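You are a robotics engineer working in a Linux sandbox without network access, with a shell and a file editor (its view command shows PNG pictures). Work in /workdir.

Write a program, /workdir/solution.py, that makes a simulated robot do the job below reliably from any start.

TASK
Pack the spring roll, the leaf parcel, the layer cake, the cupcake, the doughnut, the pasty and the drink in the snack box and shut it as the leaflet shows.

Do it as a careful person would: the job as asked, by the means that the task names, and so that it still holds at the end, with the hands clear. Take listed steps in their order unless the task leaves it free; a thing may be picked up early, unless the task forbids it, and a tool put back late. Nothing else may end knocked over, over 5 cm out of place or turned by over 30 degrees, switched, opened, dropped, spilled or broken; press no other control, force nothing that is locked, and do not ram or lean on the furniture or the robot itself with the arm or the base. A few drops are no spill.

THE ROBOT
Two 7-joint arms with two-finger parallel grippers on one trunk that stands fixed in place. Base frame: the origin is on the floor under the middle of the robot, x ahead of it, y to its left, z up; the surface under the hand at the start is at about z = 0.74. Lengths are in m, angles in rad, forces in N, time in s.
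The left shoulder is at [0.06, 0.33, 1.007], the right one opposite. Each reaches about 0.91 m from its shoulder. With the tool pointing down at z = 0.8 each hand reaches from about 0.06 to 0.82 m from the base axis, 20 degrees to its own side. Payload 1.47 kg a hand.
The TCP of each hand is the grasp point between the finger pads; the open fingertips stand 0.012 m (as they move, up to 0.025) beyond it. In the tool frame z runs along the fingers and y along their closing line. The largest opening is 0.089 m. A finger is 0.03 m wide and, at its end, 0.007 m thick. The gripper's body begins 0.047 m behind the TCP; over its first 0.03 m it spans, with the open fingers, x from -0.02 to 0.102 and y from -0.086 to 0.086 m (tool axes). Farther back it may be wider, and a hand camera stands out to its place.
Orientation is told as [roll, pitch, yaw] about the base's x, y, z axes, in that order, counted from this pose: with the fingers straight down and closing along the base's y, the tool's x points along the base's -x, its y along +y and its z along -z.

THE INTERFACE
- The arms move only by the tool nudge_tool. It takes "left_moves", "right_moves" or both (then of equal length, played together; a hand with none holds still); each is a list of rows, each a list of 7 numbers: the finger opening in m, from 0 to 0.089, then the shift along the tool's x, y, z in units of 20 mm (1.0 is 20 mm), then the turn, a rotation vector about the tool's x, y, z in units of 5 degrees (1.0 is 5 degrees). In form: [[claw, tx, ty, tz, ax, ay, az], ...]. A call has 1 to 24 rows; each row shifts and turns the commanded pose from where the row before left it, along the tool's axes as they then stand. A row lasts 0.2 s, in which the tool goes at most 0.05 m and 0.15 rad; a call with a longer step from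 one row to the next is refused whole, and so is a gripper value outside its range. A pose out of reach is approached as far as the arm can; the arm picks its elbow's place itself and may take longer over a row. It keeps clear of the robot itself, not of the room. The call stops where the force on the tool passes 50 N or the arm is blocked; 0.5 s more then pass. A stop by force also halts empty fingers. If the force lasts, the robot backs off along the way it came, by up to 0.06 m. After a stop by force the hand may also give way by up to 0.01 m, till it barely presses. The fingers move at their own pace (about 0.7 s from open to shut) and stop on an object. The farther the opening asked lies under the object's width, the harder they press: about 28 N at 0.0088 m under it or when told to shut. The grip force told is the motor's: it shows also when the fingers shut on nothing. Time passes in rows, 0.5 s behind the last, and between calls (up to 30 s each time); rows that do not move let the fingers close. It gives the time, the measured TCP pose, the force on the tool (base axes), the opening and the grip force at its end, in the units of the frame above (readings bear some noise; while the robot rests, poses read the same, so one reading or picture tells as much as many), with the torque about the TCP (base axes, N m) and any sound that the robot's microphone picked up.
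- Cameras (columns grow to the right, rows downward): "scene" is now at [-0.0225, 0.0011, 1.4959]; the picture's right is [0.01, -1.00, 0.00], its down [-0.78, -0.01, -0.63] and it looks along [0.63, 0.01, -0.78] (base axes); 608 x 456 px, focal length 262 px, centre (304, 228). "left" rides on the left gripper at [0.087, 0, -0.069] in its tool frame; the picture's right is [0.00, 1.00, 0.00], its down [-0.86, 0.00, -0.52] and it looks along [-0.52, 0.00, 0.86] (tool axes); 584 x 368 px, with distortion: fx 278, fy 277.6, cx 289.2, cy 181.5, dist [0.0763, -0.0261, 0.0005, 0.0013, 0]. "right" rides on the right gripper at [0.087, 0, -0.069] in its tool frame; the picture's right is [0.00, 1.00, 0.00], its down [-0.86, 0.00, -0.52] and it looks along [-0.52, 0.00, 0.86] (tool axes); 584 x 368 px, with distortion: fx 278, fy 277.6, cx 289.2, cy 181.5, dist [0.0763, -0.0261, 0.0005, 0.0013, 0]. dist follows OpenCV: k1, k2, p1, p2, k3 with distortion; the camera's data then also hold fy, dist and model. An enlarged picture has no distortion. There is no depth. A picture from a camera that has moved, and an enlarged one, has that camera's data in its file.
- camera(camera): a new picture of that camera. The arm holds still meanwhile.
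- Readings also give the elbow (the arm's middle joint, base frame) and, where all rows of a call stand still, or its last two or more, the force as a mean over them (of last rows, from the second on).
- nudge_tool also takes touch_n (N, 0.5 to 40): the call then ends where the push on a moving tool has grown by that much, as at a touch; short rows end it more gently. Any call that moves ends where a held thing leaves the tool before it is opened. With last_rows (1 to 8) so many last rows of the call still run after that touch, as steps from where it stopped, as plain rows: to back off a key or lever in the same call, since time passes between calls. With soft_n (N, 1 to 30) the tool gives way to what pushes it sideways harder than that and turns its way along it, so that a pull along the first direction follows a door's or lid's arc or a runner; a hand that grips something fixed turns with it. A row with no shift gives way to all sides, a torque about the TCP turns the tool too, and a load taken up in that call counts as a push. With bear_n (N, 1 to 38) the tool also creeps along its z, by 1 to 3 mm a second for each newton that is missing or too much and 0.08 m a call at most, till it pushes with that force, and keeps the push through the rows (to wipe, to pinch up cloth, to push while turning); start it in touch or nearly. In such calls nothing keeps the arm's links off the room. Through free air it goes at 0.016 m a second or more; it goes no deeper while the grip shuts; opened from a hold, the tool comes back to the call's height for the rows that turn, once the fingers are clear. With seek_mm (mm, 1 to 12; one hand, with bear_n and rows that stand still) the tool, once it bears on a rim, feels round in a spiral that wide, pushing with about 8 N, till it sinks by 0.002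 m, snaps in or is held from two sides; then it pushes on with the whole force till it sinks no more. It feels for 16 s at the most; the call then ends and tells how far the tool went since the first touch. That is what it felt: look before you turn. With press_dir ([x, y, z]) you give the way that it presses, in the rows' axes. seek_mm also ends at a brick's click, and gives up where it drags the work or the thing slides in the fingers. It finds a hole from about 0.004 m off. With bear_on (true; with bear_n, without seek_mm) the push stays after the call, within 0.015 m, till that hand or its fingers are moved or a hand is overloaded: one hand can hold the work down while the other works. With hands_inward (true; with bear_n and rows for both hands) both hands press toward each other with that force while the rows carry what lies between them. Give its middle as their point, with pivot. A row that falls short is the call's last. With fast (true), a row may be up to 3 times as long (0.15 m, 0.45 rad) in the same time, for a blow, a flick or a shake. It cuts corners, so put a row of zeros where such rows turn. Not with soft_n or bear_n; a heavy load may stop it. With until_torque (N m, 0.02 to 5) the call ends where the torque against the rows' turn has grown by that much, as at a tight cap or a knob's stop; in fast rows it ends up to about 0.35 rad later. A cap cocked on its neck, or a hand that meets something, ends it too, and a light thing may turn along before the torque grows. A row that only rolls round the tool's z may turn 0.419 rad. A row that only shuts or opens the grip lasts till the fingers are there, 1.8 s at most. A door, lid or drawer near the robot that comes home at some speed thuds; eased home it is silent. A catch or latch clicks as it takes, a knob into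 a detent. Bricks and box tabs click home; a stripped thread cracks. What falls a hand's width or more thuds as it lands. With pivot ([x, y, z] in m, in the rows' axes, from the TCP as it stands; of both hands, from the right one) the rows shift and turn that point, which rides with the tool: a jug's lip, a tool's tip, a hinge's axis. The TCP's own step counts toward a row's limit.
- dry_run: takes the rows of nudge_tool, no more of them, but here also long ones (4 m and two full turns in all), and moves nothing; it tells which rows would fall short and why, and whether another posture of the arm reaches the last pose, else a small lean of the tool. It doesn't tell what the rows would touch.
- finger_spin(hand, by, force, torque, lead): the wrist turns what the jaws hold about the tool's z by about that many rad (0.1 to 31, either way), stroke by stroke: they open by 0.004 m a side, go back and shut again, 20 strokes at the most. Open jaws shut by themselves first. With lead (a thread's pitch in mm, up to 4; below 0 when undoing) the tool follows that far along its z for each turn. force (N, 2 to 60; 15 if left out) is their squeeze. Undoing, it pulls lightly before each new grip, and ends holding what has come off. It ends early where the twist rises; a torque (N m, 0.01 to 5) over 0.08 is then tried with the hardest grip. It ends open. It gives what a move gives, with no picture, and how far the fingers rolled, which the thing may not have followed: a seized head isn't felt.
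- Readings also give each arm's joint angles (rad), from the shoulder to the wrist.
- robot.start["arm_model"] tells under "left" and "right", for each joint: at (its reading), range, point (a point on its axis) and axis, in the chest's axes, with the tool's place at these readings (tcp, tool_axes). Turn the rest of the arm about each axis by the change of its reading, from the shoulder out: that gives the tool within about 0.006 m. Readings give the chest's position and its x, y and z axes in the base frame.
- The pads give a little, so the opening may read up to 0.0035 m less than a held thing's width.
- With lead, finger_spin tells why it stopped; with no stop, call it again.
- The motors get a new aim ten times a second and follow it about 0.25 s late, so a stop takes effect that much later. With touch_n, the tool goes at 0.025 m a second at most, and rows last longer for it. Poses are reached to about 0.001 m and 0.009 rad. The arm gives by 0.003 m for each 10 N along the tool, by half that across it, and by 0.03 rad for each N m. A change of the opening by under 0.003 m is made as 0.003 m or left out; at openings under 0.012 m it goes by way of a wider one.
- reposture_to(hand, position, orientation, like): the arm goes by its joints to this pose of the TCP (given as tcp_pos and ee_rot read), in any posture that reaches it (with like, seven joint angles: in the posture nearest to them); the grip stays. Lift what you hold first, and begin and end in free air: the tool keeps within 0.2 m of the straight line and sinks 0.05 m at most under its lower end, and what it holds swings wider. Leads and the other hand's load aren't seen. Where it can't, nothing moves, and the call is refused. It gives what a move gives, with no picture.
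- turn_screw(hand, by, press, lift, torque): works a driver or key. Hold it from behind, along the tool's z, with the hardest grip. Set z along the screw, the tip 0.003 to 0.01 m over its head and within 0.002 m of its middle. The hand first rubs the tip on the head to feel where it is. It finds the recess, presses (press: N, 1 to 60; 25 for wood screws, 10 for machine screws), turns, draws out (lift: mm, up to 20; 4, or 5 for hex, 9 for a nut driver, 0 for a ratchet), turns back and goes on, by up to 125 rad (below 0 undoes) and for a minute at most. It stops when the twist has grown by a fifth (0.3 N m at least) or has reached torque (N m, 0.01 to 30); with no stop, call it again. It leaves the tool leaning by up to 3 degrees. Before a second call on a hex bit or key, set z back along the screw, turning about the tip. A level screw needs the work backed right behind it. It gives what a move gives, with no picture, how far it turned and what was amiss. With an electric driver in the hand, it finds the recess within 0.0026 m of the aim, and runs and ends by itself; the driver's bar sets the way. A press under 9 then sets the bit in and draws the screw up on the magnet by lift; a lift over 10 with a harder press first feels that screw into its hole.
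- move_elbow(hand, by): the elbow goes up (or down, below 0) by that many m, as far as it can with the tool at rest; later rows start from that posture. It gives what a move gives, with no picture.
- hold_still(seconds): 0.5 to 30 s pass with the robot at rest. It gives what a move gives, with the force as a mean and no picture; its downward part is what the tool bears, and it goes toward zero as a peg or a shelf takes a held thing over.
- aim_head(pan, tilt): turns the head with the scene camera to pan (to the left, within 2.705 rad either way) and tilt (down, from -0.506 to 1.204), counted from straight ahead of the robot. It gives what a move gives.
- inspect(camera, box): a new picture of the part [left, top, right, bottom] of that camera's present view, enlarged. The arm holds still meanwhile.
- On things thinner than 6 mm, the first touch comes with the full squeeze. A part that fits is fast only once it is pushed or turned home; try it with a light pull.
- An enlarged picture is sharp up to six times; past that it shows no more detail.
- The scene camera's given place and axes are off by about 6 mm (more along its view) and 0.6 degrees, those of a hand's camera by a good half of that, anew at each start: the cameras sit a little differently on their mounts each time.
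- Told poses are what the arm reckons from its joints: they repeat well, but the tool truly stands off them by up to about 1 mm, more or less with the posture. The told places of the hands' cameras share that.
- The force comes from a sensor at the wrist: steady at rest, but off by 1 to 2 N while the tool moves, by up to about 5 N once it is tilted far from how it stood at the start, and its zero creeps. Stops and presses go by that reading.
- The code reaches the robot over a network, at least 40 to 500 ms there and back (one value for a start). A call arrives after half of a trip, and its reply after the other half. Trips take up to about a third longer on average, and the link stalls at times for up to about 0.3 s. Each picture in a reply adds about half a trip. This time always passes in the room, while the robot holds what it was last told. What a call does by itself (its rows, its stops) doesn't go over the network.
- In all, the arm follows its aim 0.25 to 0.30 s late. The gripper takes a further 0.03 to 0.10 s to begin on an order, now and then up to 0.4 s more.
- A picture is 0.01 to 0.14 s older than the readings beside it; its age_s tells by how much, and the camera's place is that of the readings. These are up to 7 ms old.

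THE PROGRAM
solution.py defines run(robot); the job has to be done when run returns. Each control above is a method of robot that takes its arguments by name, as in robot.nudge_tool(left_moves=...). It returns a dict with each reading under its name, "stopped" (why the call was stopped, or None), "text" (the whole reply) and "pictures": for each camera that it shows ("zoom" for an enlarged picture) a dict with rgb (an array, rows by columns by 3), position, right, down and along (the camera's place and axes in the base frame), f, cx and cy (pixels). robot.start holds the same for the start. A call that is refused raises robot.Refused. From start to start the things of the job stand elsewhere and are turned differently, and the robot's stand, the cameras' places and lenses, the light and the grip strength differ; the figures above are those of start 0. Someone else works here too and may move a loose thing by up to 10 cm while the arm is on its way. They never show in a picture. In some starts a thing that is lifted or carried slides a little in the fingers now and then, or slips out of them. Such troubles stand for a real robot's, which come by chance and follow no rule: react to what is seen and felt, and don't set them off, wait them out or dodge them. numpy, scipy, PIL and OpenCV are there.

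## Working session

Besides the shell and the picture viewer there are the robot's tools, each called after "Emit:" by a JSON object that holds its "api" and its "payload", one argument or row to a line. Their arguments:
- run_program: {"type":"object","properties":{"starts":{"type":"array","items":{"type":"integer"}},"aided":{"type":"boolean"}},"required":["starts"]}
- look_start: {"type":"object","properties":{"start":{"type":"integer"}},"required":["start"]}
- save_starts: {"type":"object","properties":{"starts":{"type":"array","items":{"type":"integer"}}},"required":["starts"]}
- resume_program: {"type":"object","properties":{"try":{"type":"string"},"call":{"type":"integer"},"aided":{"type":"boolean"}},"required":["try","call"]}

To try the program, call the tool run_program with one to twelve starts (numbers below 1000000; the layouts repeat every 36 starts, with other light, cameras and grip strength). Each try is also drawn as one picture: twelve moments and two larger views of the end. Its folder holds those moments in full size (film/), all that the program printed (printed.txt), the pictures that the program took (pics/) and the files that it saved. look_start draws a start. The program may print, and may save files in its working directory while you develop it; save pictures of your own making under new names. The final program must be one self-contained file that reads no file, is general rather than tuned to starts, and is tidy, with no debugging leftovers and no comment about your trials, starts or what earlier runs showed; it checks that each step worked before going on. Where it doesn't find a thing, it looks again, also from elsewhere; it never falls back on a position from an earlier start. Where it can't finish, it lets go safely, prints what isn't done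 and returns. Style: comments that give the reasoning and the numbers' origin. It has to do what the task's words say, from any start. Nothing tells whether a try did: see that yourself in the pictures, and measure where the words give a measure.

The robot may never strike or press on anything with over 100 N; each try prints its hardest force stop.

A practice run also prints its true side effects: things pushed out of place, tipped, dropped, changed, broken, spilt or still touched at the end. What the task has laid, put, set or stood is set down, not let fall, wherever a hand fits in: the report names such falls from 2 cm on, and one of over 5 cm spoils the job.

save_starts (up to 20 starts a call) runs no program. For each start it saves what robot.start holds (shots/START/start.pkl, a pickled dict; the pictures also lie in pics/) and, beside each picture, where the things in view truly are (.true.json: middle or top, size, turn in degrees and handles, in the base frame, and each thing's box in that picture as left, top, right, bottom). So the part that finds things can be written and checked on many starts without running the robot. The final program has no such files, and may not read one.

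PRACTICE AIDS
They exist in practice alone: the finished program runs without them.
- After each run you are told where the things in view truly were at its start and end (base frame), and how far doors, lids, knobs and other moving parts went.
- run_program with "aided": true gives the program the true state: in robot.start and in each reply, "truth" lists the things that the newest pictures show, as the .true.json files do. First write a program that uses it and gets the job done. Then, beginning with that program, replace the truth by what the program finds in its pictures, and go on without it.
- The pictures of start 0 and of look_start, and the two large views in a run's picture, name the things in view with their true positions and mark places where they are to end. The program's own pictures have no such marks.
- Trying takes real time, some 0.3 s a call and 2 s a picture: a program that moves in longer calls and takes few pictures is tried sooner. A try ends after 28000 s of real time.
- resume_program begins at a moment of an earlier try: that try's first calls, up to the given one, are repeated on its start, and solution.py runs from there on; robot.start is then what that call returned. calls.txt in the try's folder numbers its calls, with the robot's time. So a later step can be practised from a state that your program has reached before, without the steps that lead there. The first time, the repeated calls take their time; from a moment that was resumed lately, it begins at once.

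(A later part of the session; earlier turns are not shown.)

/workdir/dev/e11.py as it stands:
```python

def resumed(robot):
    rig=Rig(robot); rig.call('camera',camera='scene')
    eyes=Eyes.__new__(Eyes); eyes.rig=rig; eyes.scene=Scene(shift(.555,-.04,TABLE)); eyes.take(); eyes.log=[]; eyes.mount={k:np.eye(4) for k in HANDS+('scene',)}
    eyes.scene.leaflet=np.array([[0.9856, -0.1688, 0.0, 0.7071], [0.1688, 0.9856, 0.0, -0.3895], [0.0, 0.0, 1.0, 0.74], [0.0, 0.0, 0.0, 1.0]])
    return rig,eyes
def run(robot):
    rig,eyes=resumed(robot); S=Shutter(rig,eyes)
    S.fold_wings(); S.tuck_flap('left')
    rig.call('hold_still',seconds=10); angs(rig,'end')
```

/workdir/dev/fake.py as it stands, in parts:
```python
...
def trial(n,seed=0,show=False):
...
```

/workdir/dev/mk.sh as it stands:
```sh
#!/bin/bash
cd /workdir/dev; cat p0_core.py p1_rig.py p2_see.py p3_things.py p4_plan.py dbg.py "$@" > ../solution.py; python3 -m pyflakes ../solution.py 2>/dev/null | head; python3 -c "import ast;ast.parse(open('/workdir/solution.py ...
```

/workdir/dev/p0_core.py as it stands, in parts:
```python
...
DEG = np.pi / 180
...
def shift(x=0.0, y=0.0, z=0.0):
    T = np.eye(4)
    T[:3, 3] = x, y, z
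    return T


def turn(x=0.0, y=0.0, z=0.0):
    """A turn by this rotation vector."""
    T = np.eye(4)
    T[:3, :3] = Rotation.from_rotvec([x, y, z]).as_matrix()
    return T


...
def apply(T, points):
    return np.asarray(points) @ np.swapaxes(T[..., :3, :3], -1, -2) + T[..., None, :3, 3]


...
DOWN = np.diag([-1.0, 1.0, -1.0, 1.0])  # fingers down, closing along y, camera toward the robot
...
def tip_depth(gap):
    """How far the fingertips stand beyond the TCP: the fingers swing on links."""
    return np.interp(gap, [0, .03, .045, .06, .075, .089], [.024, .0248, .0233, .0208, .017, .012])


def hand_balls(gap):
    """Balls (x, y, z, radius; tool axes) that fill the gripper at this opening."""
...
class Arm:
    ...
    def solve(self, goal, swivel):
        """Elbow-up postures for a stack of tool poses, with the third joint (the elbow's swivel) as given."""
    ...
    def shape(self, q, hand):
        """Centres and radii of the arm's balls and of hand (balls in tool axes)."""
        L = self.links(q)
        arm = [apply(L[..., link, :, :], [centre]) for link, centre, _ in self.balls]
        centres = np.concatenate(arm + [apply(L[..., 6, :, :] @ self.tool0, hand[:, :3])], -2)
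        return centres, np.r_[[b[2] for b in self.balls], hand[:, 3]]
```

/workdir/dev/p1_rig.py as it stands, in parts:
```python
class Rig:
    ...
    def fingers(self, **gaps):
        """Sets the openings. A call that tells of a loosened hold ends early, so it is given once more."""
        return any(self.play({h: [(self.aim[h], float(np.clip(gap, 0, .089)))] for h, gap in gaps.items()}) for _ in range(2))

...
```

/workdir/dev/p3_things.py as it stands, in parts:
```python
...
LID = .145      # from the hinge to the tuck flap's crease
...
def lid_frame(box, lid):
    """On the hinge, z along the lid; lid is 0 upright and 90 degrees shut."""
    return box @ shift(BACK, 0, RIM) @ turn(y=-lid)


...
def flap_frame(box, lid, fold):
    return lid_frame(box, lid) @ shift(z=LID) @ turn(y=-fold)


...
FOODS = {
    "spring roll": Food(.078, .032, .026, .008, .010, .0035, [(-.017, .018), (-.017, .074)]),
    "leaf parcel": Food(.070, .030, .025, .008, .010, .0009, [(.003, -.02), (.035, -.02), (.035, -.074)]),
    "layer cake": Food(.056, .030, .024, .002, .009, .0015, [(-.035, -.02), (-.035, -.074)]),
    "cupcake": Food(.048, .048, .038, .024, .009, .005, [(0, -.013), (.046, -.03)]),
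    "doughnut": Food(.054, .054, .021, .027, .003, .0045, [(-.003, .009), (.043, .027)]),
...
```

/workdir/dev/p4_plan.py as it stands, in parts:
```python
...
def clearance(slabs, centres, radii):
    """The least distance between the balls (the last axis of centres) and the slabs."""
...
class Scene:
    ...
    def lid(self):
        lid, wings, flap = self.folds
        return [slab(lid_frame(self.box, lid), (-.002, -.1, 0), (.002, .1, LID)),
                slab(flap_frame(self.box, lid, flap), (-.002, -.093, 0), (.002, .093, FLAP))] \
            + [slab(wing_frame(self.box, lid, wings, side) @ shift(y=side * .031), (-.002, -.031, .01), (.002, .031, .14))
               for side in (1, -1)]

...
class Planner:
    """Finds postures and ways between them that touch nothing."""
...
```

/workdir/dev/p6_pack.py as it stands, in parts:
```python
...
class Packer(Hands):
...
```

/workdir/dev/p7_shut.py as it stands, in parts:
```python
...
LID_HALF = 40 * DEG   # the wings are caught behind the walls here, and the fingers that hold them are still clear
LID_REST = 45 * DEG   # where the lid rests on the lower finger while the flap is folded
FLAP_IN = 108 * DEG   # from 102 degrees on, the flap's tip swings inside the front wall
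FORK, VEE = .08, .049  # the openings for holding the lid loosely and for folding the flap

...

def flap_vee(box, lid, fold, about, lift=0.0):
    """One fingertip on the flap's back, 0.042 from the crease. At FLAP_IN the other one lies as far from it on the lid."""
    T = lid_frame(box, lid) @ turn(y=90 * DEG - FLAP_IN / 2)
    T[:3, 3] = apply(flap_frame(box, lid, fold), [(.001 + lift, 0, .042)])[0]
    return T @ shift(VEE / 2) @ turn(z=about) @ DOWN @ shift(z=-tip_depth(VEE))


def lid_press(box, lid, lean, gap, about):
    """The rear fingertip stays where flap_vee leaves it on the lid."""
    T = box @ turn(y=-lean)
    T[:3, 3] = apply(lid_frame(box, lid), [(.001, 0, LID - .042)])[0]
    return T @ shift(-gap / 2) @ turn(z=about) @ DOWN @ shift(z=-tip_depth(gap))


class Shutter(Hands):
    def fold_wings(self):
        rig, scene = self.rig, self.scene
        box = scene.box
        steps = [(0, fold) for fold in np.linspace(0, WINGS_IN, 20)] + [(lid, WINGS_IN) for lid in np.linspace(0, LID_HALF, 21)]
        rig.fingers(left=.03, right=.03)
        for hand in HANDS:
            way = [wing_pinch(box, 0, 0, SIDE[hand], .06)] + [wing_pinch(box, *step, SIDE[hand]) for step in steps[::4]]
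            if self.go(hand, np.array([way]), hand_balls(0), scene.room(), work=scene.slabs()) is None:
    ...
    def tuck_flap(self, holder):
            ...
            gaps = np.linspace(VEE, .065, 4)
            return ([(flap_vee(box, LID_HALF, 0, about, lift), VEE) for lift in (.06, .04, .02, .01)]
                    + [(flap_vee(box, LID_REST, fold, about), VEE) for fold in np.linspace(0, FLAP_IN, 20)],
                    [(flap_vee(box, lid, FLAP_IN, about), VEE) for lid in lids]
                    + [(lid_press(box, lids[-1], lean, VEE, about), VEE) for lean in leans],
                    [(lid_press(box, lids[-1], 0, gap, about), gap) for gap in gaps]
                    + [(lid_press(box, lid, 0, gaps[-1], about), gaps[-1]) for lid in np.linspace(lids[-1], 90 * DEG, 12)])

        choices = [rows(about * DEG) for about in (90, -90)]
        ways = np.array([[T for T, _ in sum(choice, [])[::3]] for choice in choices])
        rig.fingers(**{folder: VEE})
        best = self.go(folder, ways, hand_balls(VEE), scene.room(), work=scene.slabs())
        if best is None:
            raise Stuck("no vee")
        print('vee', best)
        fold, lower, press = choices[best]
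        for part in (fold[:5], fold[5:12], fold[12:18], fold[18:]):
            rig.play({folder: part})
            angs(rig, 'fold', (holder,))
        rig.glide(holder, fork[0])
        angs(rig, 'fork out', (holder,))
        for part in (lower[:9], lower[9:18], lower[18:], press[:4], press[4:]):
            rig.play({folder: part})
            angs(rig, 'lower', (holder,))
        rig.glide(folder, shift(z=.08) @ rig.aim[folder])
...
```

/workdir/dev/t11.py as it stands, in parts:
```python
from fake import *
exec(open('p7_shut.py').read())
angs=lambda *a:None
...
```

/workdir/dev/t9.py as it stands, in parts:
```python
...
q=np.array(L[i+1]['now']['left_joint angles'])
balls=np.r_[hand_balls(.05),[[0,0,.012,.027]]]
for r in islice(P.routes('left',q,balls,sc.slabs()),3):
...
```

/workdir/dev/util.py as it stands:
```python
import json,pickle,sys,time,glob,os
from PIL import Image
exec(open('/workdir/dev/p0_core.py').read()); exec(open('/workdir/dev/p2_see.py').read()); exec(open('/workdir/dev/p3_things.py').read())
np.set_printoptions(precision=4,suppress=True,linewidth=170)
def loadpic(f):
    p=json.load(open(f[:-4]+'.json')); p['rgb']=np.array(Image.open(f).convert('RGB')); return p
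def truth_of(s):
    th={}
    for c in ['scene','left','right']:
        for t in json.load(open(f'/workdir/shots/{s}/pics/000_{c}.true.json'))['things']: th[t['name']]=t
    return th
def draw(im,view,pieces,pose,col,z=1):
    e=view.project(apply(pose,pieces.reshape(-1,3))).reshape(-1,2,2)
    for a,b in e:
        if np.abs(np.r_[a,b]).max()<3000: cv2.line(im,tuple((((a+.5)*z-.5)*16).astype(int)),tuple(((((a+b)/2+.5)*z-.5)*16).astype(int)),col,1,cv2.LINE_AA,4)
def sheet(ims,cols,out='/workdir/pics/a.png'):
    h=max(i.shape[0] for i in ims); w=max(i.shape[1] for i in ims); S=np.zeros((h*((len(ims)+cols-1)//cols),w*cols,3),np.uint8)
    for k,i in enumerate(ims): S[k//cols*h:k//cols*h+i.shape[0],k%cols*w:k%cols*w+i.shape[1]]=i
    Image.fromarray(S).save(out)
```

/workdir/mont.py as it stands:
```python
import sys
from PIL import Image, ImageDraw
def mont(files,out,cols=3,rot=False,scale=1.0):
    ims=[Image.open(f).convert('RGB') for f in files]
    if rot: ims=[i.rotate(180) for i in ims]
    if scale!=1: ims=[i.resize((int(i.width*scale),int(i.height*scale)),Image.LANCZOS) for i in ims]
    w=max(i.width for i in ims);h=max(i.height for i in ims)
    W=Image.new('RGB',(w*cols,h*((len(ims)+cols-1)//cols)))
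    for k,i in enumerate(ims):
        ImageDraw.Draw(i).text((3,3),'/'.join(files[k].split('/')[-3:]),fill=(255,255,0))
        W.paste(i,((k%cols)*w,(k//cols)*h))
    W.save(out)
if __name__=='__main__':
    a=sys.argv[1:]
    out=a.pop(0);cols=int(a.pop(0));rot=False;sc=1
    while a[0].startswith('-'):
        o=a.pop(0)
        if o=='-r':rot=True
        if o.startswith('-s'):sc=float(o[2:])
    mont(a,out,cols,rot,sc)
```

```bash
cd /workdir/dev; python3 - <<'E'
s=open('p7_shut.py').read()
s=s.replace("FLAP_IN = 108 * DEG   # from 102 degrees on, the flap's tip swings inside the front wall","FLAP_IN = 126 * DEG   # from 102 degrees on, the flap's tip swings inside the front wall; the box yields 10 or more")
s=s.replace("FORK, VEE = .08, .049  # the openings for holding the lid loosely and for folding the flap","FORK = .08            # the opening that holds the lid and a wing loosely\nLEVER, SLANT = .045, 30 * DEG")
a=s.index("def flap_vee"); b=s.index("class Shutter")
s=s[:a]+'''def flap_vee(box, lid, fold, about, lift=0.0):
    """A row with one fingertip on the flap's back. From a right angle on, the other one lies on the lid."""
    gap = LEVER * np.sin(max(fold, 90 * DEG)) / np.cos(SLANT)
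    T = lid_frame(box, lid) @ turn(y=SLANT)
    T[:3, 3] = apply(flap_frame(box, lid, fold), [(.001 + lift, 0, LEVER)])[0]
    return T @ shift(gap / 2) @ turn(z=about) @ DOWN @ shift(z=-tip_depth(gap)), gap


def lid_press(box, lid, lean, gap, about):
    """A row with the rear fingertip where flap_vee leaves it on the lid."""
    T = box @ turn(y=-lean)
    T[:3, 3] = apply(lid_frame(box, lid), [(.001, 0, LID + LEVER * np.cos(FLAP_IN - SLANT + 2 * SLANT) / np.cos(SLANT) * 0 - .047)])[0]
    return T @ shift(-gap / 2) @ turn(z=about) @ DOWN @ shift(z=-tip_depth(gap)), gap


'''.replace(" + LEVER * np.cos(FLAP_IN - SLANT + 2 * SLANT) / np.cos(SLANT) * 0","")+s[b:]
a=s.index("            leans = "); b=s.index("        choices = [rows")
s=s[:a]+'''            gap = flap_vee(box, 0, FLAP_IN, about)[1]
            return ([flap_vee(box, LID_HALF, 0, about, lift) for lift in (.06, .04, .02, .01)]
                    + [flap_vee(box, LID_REST, fold, about) for fold in np.linspace(0, FLAP_IN, 24)],
                    [flap_vee(box, lid, FLAP_IN, about) for lid in lids]
                    + [lid_press(box, lids[-1], lean, gap, about) for lean in np.linspace(lids[-1] - SLANT, 0, 8)],
                    [lid_press(box, lids[-1], 0, wider, about) for wider in np.linspace(gap, .065, 4)]
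                    + [lid_press(box, lid, 0, .065, about) for lid in np.linspace(lids[-1], 90 * DEG, 12)])

'''+s[b:]
s=s.replace("rig.fingers(**{folder: VEE})","rig.fingers(**{folder: choices[0][0][0][1]})").replace("hand_balls(VEE)","hand_balls(.05)")
s=s.replace("(fold[:5], fold[5:12], fold[12:18], fold[18:])","(fold[:16], fold[16:21], fold[21:])")
open('p7_shut.py','w').write(s)
E
./mk.sh p5_eyes_aided.py p6_pack.py p7_shut.py e11.py
```

```text
(no output)
```

Emit:
{"api": "resume_program", "payload": {
  "try": "027_start13",
  "call": 211,
  "aided": true
}}

```text
start 13: the program ran to its end; ended at 371 s after 48 calls; force stops 0; side effects: none; picture: runs/029_start13/film.png
truly, at the start (base frame, m): spring roll middle [0.371, -0.185, 0.753], turned 52.0 degrees; snack box inside top [0.559, -0.04, 0.742], turned -90.0 degrees; leaf parcel middle [0.332, -0.297, 0.752], turned -12.0 degrees; layer cake middle [0.569, -0.237, 0.752], turned -27.0 degrees; cupcake middle [0.602, 0.13, 0.759], turned -55.0 degrees; doughnut middle [0.708, 0.122, 0.751], turned -118.0 degrees; pasty middle [0.51, 0.17, 0.75], turned -20.0 degrees; drink middle [0.748, 0.289, 0.76], turned 67.0 degrees; snack box middle [0.555, -0.04, 0.741], turned -90.0 degrees; snack box tuck flap middle [0.629, -0.04, 0.988], turned to 0.0 degrees (shut 90.0, open 0.0); snack box right lid wing middle [0.629, -0.164, 0.886], turned to 0.0 degrees (shut 90.0, open 0.0); snack box right wall top middle [0.555, -0.144, 0.811], turned to 90.0 degrees (shut 90.0, open 0.0); snack box left lid wing middle [0.628, 0.085, 0.886], turned to 0.0 degrees (shut 90.0, open 0.0); snack box lid middle [0.629, -0.04, 0.883], turned to 0.0 degrees (shut 90.0, open 0.0); snack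 box right front ear middle [0.515, -0.143, 0.774], turned to 89.6 degrees (shut 90.0, open 0.0); snack box left wall top middle [0.555, 0.064, 0.811], turned to 90.0 degrees (shut 90.0, open 0.0)
truly, at the end (base frame, m): spring roll middle [0.539, 0.035, 0.755], turned -179.0 degrees; snack box left wall top middle [0.562, 0.064, 0.811], turned to 89.8 degrees (shut 90.0, open 0.0); snack box lid middle [0.561, -0.04, 0.811], turned to 89.0 degrees (shut 90.0, open 0.0); snack box left front ear middle [0.521, 0.064, 0.775], turned to 89.6 degrees (shut 90.0, open 0.0); snack box left lid wing middle [0.559, 0.058, 0.784], turned to 89.0 degrees (shut 90.0, open 0.0); snack box tuck flap middle [0.489, -0.039, 0.779], turned to 90.6 degrees (shut 90.0, open 0.0); snack box front wall middle [0.487, -0.039, 0.776], turned to 89.2 degrees (shut 90.0, open 0.0); snack box left outer wall middle [0.562, 0.066, 0.776], turned to 89.6 degrees (shut 90.0, open 0.0); snack box left inner wall middle [0.562, 0.061, 0.776], turned to 89.7 degrees (shut 90.0, open 0.0); snack box right wall top middle [0.561, -0.143, 0.811], turned to 89.8 degrees (shut 90.0, open 0.0); snack box right lid wing middle [0.558, -0.138, 0.784], turned to 89.0 degrees (shut 90.0, open 0.0); snack box right inner wall middle [0.561, -0.141, 0.776], turned to 89.7 degrees (shut 90.0, open 0.0); snack box right outer wall middle [0.561, -0.146, 0.776], turned to 89.6 degrees (shut 90.0, open 0.0); snack box back wall middle [0.634, -0.04, 0.776], turned to 91.1 degrees (shut 90.0, open 0.0); short teal divider middle [0.485, 0.455, 0.768], turned -90.0 degrees; divider rack middle [0.525, 0.455, 0.75], turned -90.0 degrees
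truly, parts that move: snack box tuck flap turns from 90 (shut) to 0 (open) degrees: 0 at the start, 0 to 121.8 on the way, 90.6 at the end; snack box right lid wing turns from 90 (shut) to 0 (open) degrees: 0 at the start, 0 to 94.6 on the way, 89 at the end; snack box right wall top turns from 90 (shut) to 0 (open) degrees: 90 at the start, 89.7 to 90 on the way, 89.8 at the end; snack box left lid wing turns from 90 (shut) to 0 (open) degrees: 0 at the start, -0.1 to 94.2 on the way, 89 at the end; snack box lid turns from 90 (shut) to 0 (open) degrees: 0 at the start, 0 to 89 on the way, 89 at the end; snack box right front ear turns from 90 (shut) to 0 (open) degrees: 89.6 at the start, 89.6 to 89.6 on the way, 89.6 at the end; snack box left wall top turns from 90 (shut) to 0 (open) degrees: 90 at the start, 89.7 to 90 on the way, 89.8 at the end; snack box left outer wall turns from 90 (shut) to 0 (open) degrees: 89.6 at the start, 89.6 to 89.6 on the way, 89.6 at the end
pinch [0.0019, 0.0019]
wings [lid 39.4] lid None flap 0.0 LW 94.2 RW 94.6 box [0.555, -0.04, 0.741] -90.0 0 F [-1.2, 1.3, -0.9] [1.9, -2.2, 0.1]
fork 2
fork lid None flap None LW 87.4 RW 94.1 box [0.556, -0.039, 0.741] -90.0 0 F [-0.1, 0.2, -1.5] [1.1, 0.2, -0.1]
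handed over [lid 37.5] lid 36.0 flap 0.0 LW 87.1 RW None box [0.555, -0.039, 0.741] -90.0 0 F [0.7, 0.2, -1.3] [1.4, 0.5, -0.4]
vee 1
fold [lid 45.8] lid 44.8 flap 55.8 LW 88.2 RW None box [0.556, -0.039, 0.741] -91.0 0 F [-0.3, 0.5, -3.7] [0.3, 1.4, 2.0]
fold [lid 46.4] lid 44.9 flap 84.9 LW 88.2 RW None box [0.556, -0.039, 0.741] -91.0 0 F [-0.3, 0.6, -3.8] [-0.2, 0.4, 2.0]
fold [lid 47.5] lid 47.3 flap 120.3 LW 88.2 RW None box [0.56, -0.039, 0.741] -90.0 0 F [-0.1, 0.4, -2.3] [-1.3, 1.2, 1.8]
fork out [lid 47.5] lid 47.5 flap 120.5 LW 88.2 RW 88.2 box [0.56, -0.039, 0.741] -90.0 0 F [0.1, 0.2, -2.3] [-0.6, 0.4, 1.7]
lower [lid 59.8] lid 58.7 flap 121.6 LW 88.5 RW 88.5 box [0.56, -0.039, 0.741] -90.0 0 F [0.2, 0.2, -2.1] [0.0, 0.6, 0.8]
lower [lid 73.6] lid 72.5 flap 121.1 LW 88.8 RW 88.8 box [0.56, -0.039, 0.741] -90.0 0 F [0.2, 0.2, -2.0] [0.7, 0.8, 0.4]
lower [lid 72.7] lid 71.8 flap 102.1 LW 88.8 RW 88.8 box [0.561, -0.04, 0.741] -90.0 0 F [0.2, 0.2, -2.0] [-0.4, -0.7, 1.6]
lower [lid 73.2] lid 71.9 flap 102.1 LW 88.8 RW 88.8 box [0.561, -0.04, 0.741] -90.0 0 F [0.1, 0.2, -2.2] [0.1, 0.4, 0.3]
lower [lid 90.0] lid 89.0 flap 90.6 LW None RW None box [0.561, -0.04, 0.741] -90.0 0 F [0.1, 0.1, -2.1] [0.4, 0.0, 0.9]
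free [lid 90.0] lid 89.0 flap 90.6 LW 89.0 RW 89.0 box [0.561, -0.04, 0.741] -90.0 0 F [0.0, 0.1, -2.3] [-0.1, -0.3, -0.7]
end [lid 90.0] lid 89.0 flap 90.6 LW 89.0 RW 89.0 box [0.561, -0.04, 0.741] -90.0 0 F [0.0, 0.2, -2.3] [0.0, -0.6, -0.2]
```

```bash
cd /workdir/runs/029_start13/pics; ls; python3 /workdir/mont.py /workdir/pics/a.png 3 -s1 $(ls *_left.png | sed -n '3p;4p;6p;9p;13p') $(ls *_scene.png | tail -1)
```

```text
249_scene.json
249_scene.png
258_scene.json
258_scene.png
266_scene.json
266_scene.png
267_left.json
267_left.png
270_left.json
270_left.png
276_left.json
276_left.png
279_left.json
279_left.png
281_left.json
281_left.png
283_left.json
283_left.png
285_left.json
285_left.png
287_left.json
287_left.png
289_left.json
289_left.png
291_left.json
291_left.png
293_left.json
293_left.png
296_left.json
296_left.png
297_scene.json
297_scene.png
299_scene.json
299_scene.png
```

View /workdir/pics/a.png

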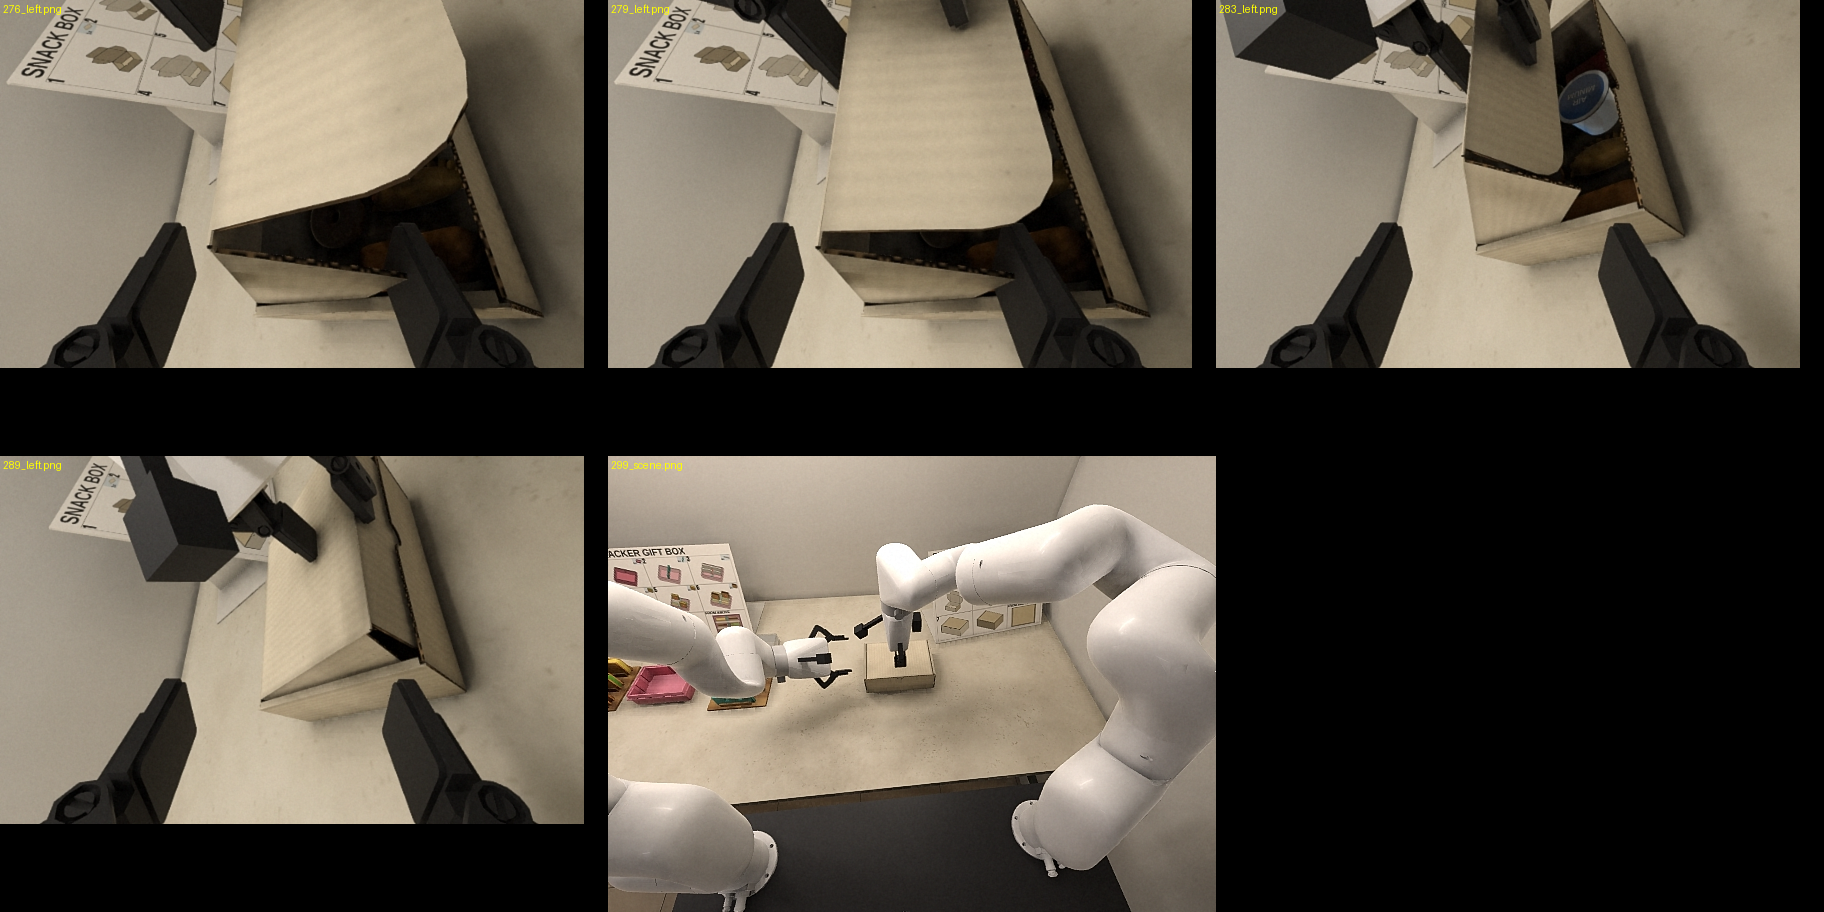

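```bash
cd /workdir/dev; cat > t9.py <<'E'
from fake import *
L=pickle.load(open('/workdir/runs/027_start13/log.pkl','rb'))
for l in L:
    if 'leaf' in l['tag']: print(l['tag'],l['now']['t'],l['now']['right_tcp_pos'],l['truth']['leaf parcel']['centre'],l['truth']['leaf parcel']['yaw'])
print(L[5]['truth']['spring roll'])
po=Planner.postures
pu=Packer.push
def push(s,name,goal):
    def postures(p,hand,ways,balls,slabs):
        r=po(p,hand,ways,balls,slabs)
        if name=='doughnut':
            print(hand,s.scene.box[:3,3],r[1].round(1),clearance(slabs,apply(ways,balls[:,:3]),balls[:,3]).min(1).round(3),file=sys.stderr)
            arm=p.rig.arm[hand]
            for sw in(-.7,0,.7):
                q,ok=arm.solve(ways[0],sw); c,r_=arm.shape(q,balls[:0]); print(q[-1].round(2),ok,clearance(slabs,c,r_).round(3),file=sys.stderr)
        return r
    Planner.postures=postures; r=pu(s,name,goal); Planner.postures=po
    if name=='doughnut': sys.exit()
Packer.push=push
trial(24)
E
python3 t9.py
```

```text
pre leaf parcel 45.0 [0.3321, -0.2975, 0.8553] [0.332, -0.297, 0.752] -12.0
at leaf parcel 47.0 [0.3321, -0.2971, 0.7745] [0.327, -0.216, 0.752] -13.0
pre leaf parcel 52.7 [0.3269, -0.2153, 0.855] [0.327, -0.216, 0.752] -13.0
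at leaf parcel 54.7 [0.3265, -0.216, 0.7743] [0.327, -0.216, 0.752] -13.0
held leaf parcel 58.9 [0.3263, -0.2161, 0.815] [0.327, -0.217, 0.793] -13.0
over leaf parcel 62.6 [0.5577, -0.0601, 0.8709] [0.559, -0.061, 0.849] 0.0
put leaf parcel 69.5 [0.5582, -0.06, 0.873] [0.559, -0.061, 0.754] 0.0
pushed leaf parcel 77.6 [0.5338, -0.0598, 0.867] [0.589, -0.06, 0.754] 0.0
pushed leaf parcel 90.1 [0.5769, -0.0787, 0.8698] [0.591, -0.114, 0.754] 0.0
{'name': 'spring roll', 'centre': [0.372, -0.185, 0.793], 'size': [0.078, 0.032, 0.026], 'yaw': 52.0, 'tilt': 0, 'foot_top_z': [0.78, 0.806]}left [ 0.565 -0.26   0.74 ] [inf inf inf inf inf inf inf inf inf inf inf inf inf inf inf inf inf inf inf inf inf inf inf inf] [ 0.004  0.004  0.004  0.004  0.004  0.002  0.004 -0.003 -0.007 -0.007 -0.007 -0.007 -0.009 -0.013 -0.02  -0.009  0.001  0.001 -0.009 -0.013 -0.02  -0.009 -0.007 -0.007]
[ 0.95  1.46 -0.7   0.33  0.71  1.45 -2.3 ] [False False False] [0.108 0.082 0.045]
[ 0.84  1.6   0.   -0.01  0.    1.56 -2.18] [False False False] [0.109 0.089 0.051]
[ 0.73  1.46  0.7   0.33 -0.71  1.45 -2.06] [False False False] [0.101 0.078 0.039]
right [ 0.565 -0.26   0.74 ] [inf inf inf inf inf inf inf inf inf inf inf inf inf inf inf inf inf inf inf inf inf inf inf inf] [ 0.004  0.004  0.004  0.004  0.004  0.002  0.004 -0.003 -0.007 -0.007 -0.007 -0.007 -0.009 -0.013 -0.02  -0.009  0.001  0.001 -0.009 -0.013 -0.02  -0.009 -0.007 -0.007]
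[ 0.85  0.58 -0.7   2.03  0.55  0.73  2.82] [False  True  True] [0.098 0.068 0.016]
[ 0.18  0.45  0.    2.05 -0.    0.64 -3.09] [False False False] [0.098 0.068 0.016]
[-0.49  0.58  0.7   2.03 -0.55  0.73 -2.71] [False  True  True] [0.098 0.068 0.016]
```

```bash
cd /workdir/dev; cat > v3.py <<'E'
from util import *
rows={n:[] for n in FOODS}
for cam,lim in(('left',7),('right',13),('scene',20)):
  for s in list(range(0,36,3))+list(range(1,36,3))+list(range(2,36,3)):
    im=np.array(Image.open(f'/workdir/shots/{s}/pics/000_{cam}.png').convert('RGB'))
    for t in json.load(open(f'/workdir/shots/{s}/pics/000_{cam}.true.json'))['things']:
        if t['name'] in rows and len(rows[t['name']])<lim:
            l,u,r,b=t['box']; cx,cy=(l+r)//2,(u+b)//2; h=int(max(r-l,b-u)*.75)+3
            if min(cx,cy)<h or cx+h>im.shape[1] or cy+h>im.shape[0]: continue
            rows[t['name']].append(cv2.resize(im[int(cy-h):int(cy+h),int(cx-h):int(cx+h)],(90,90),interpolation=cv2.INTER_CUBIC))
ims=[]
for n in rows: ims+=rows[n]+[np.zeros((90,90,3),np.uint8)]*(20-len(rows[n]))
sheet(ims,20)
E
python3 v3.py
```

```text
Traceback (most recent call last):
  File "/workdir/dev/v3.py", line 8, in <module>
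    l,u,r,b=t['box']; cx,cy=(l+r)//2,(u+b)//2; h=int(max(r-l,b-u)*.75)+3
            ~^^^^^^^
KeyError: 'box'
```

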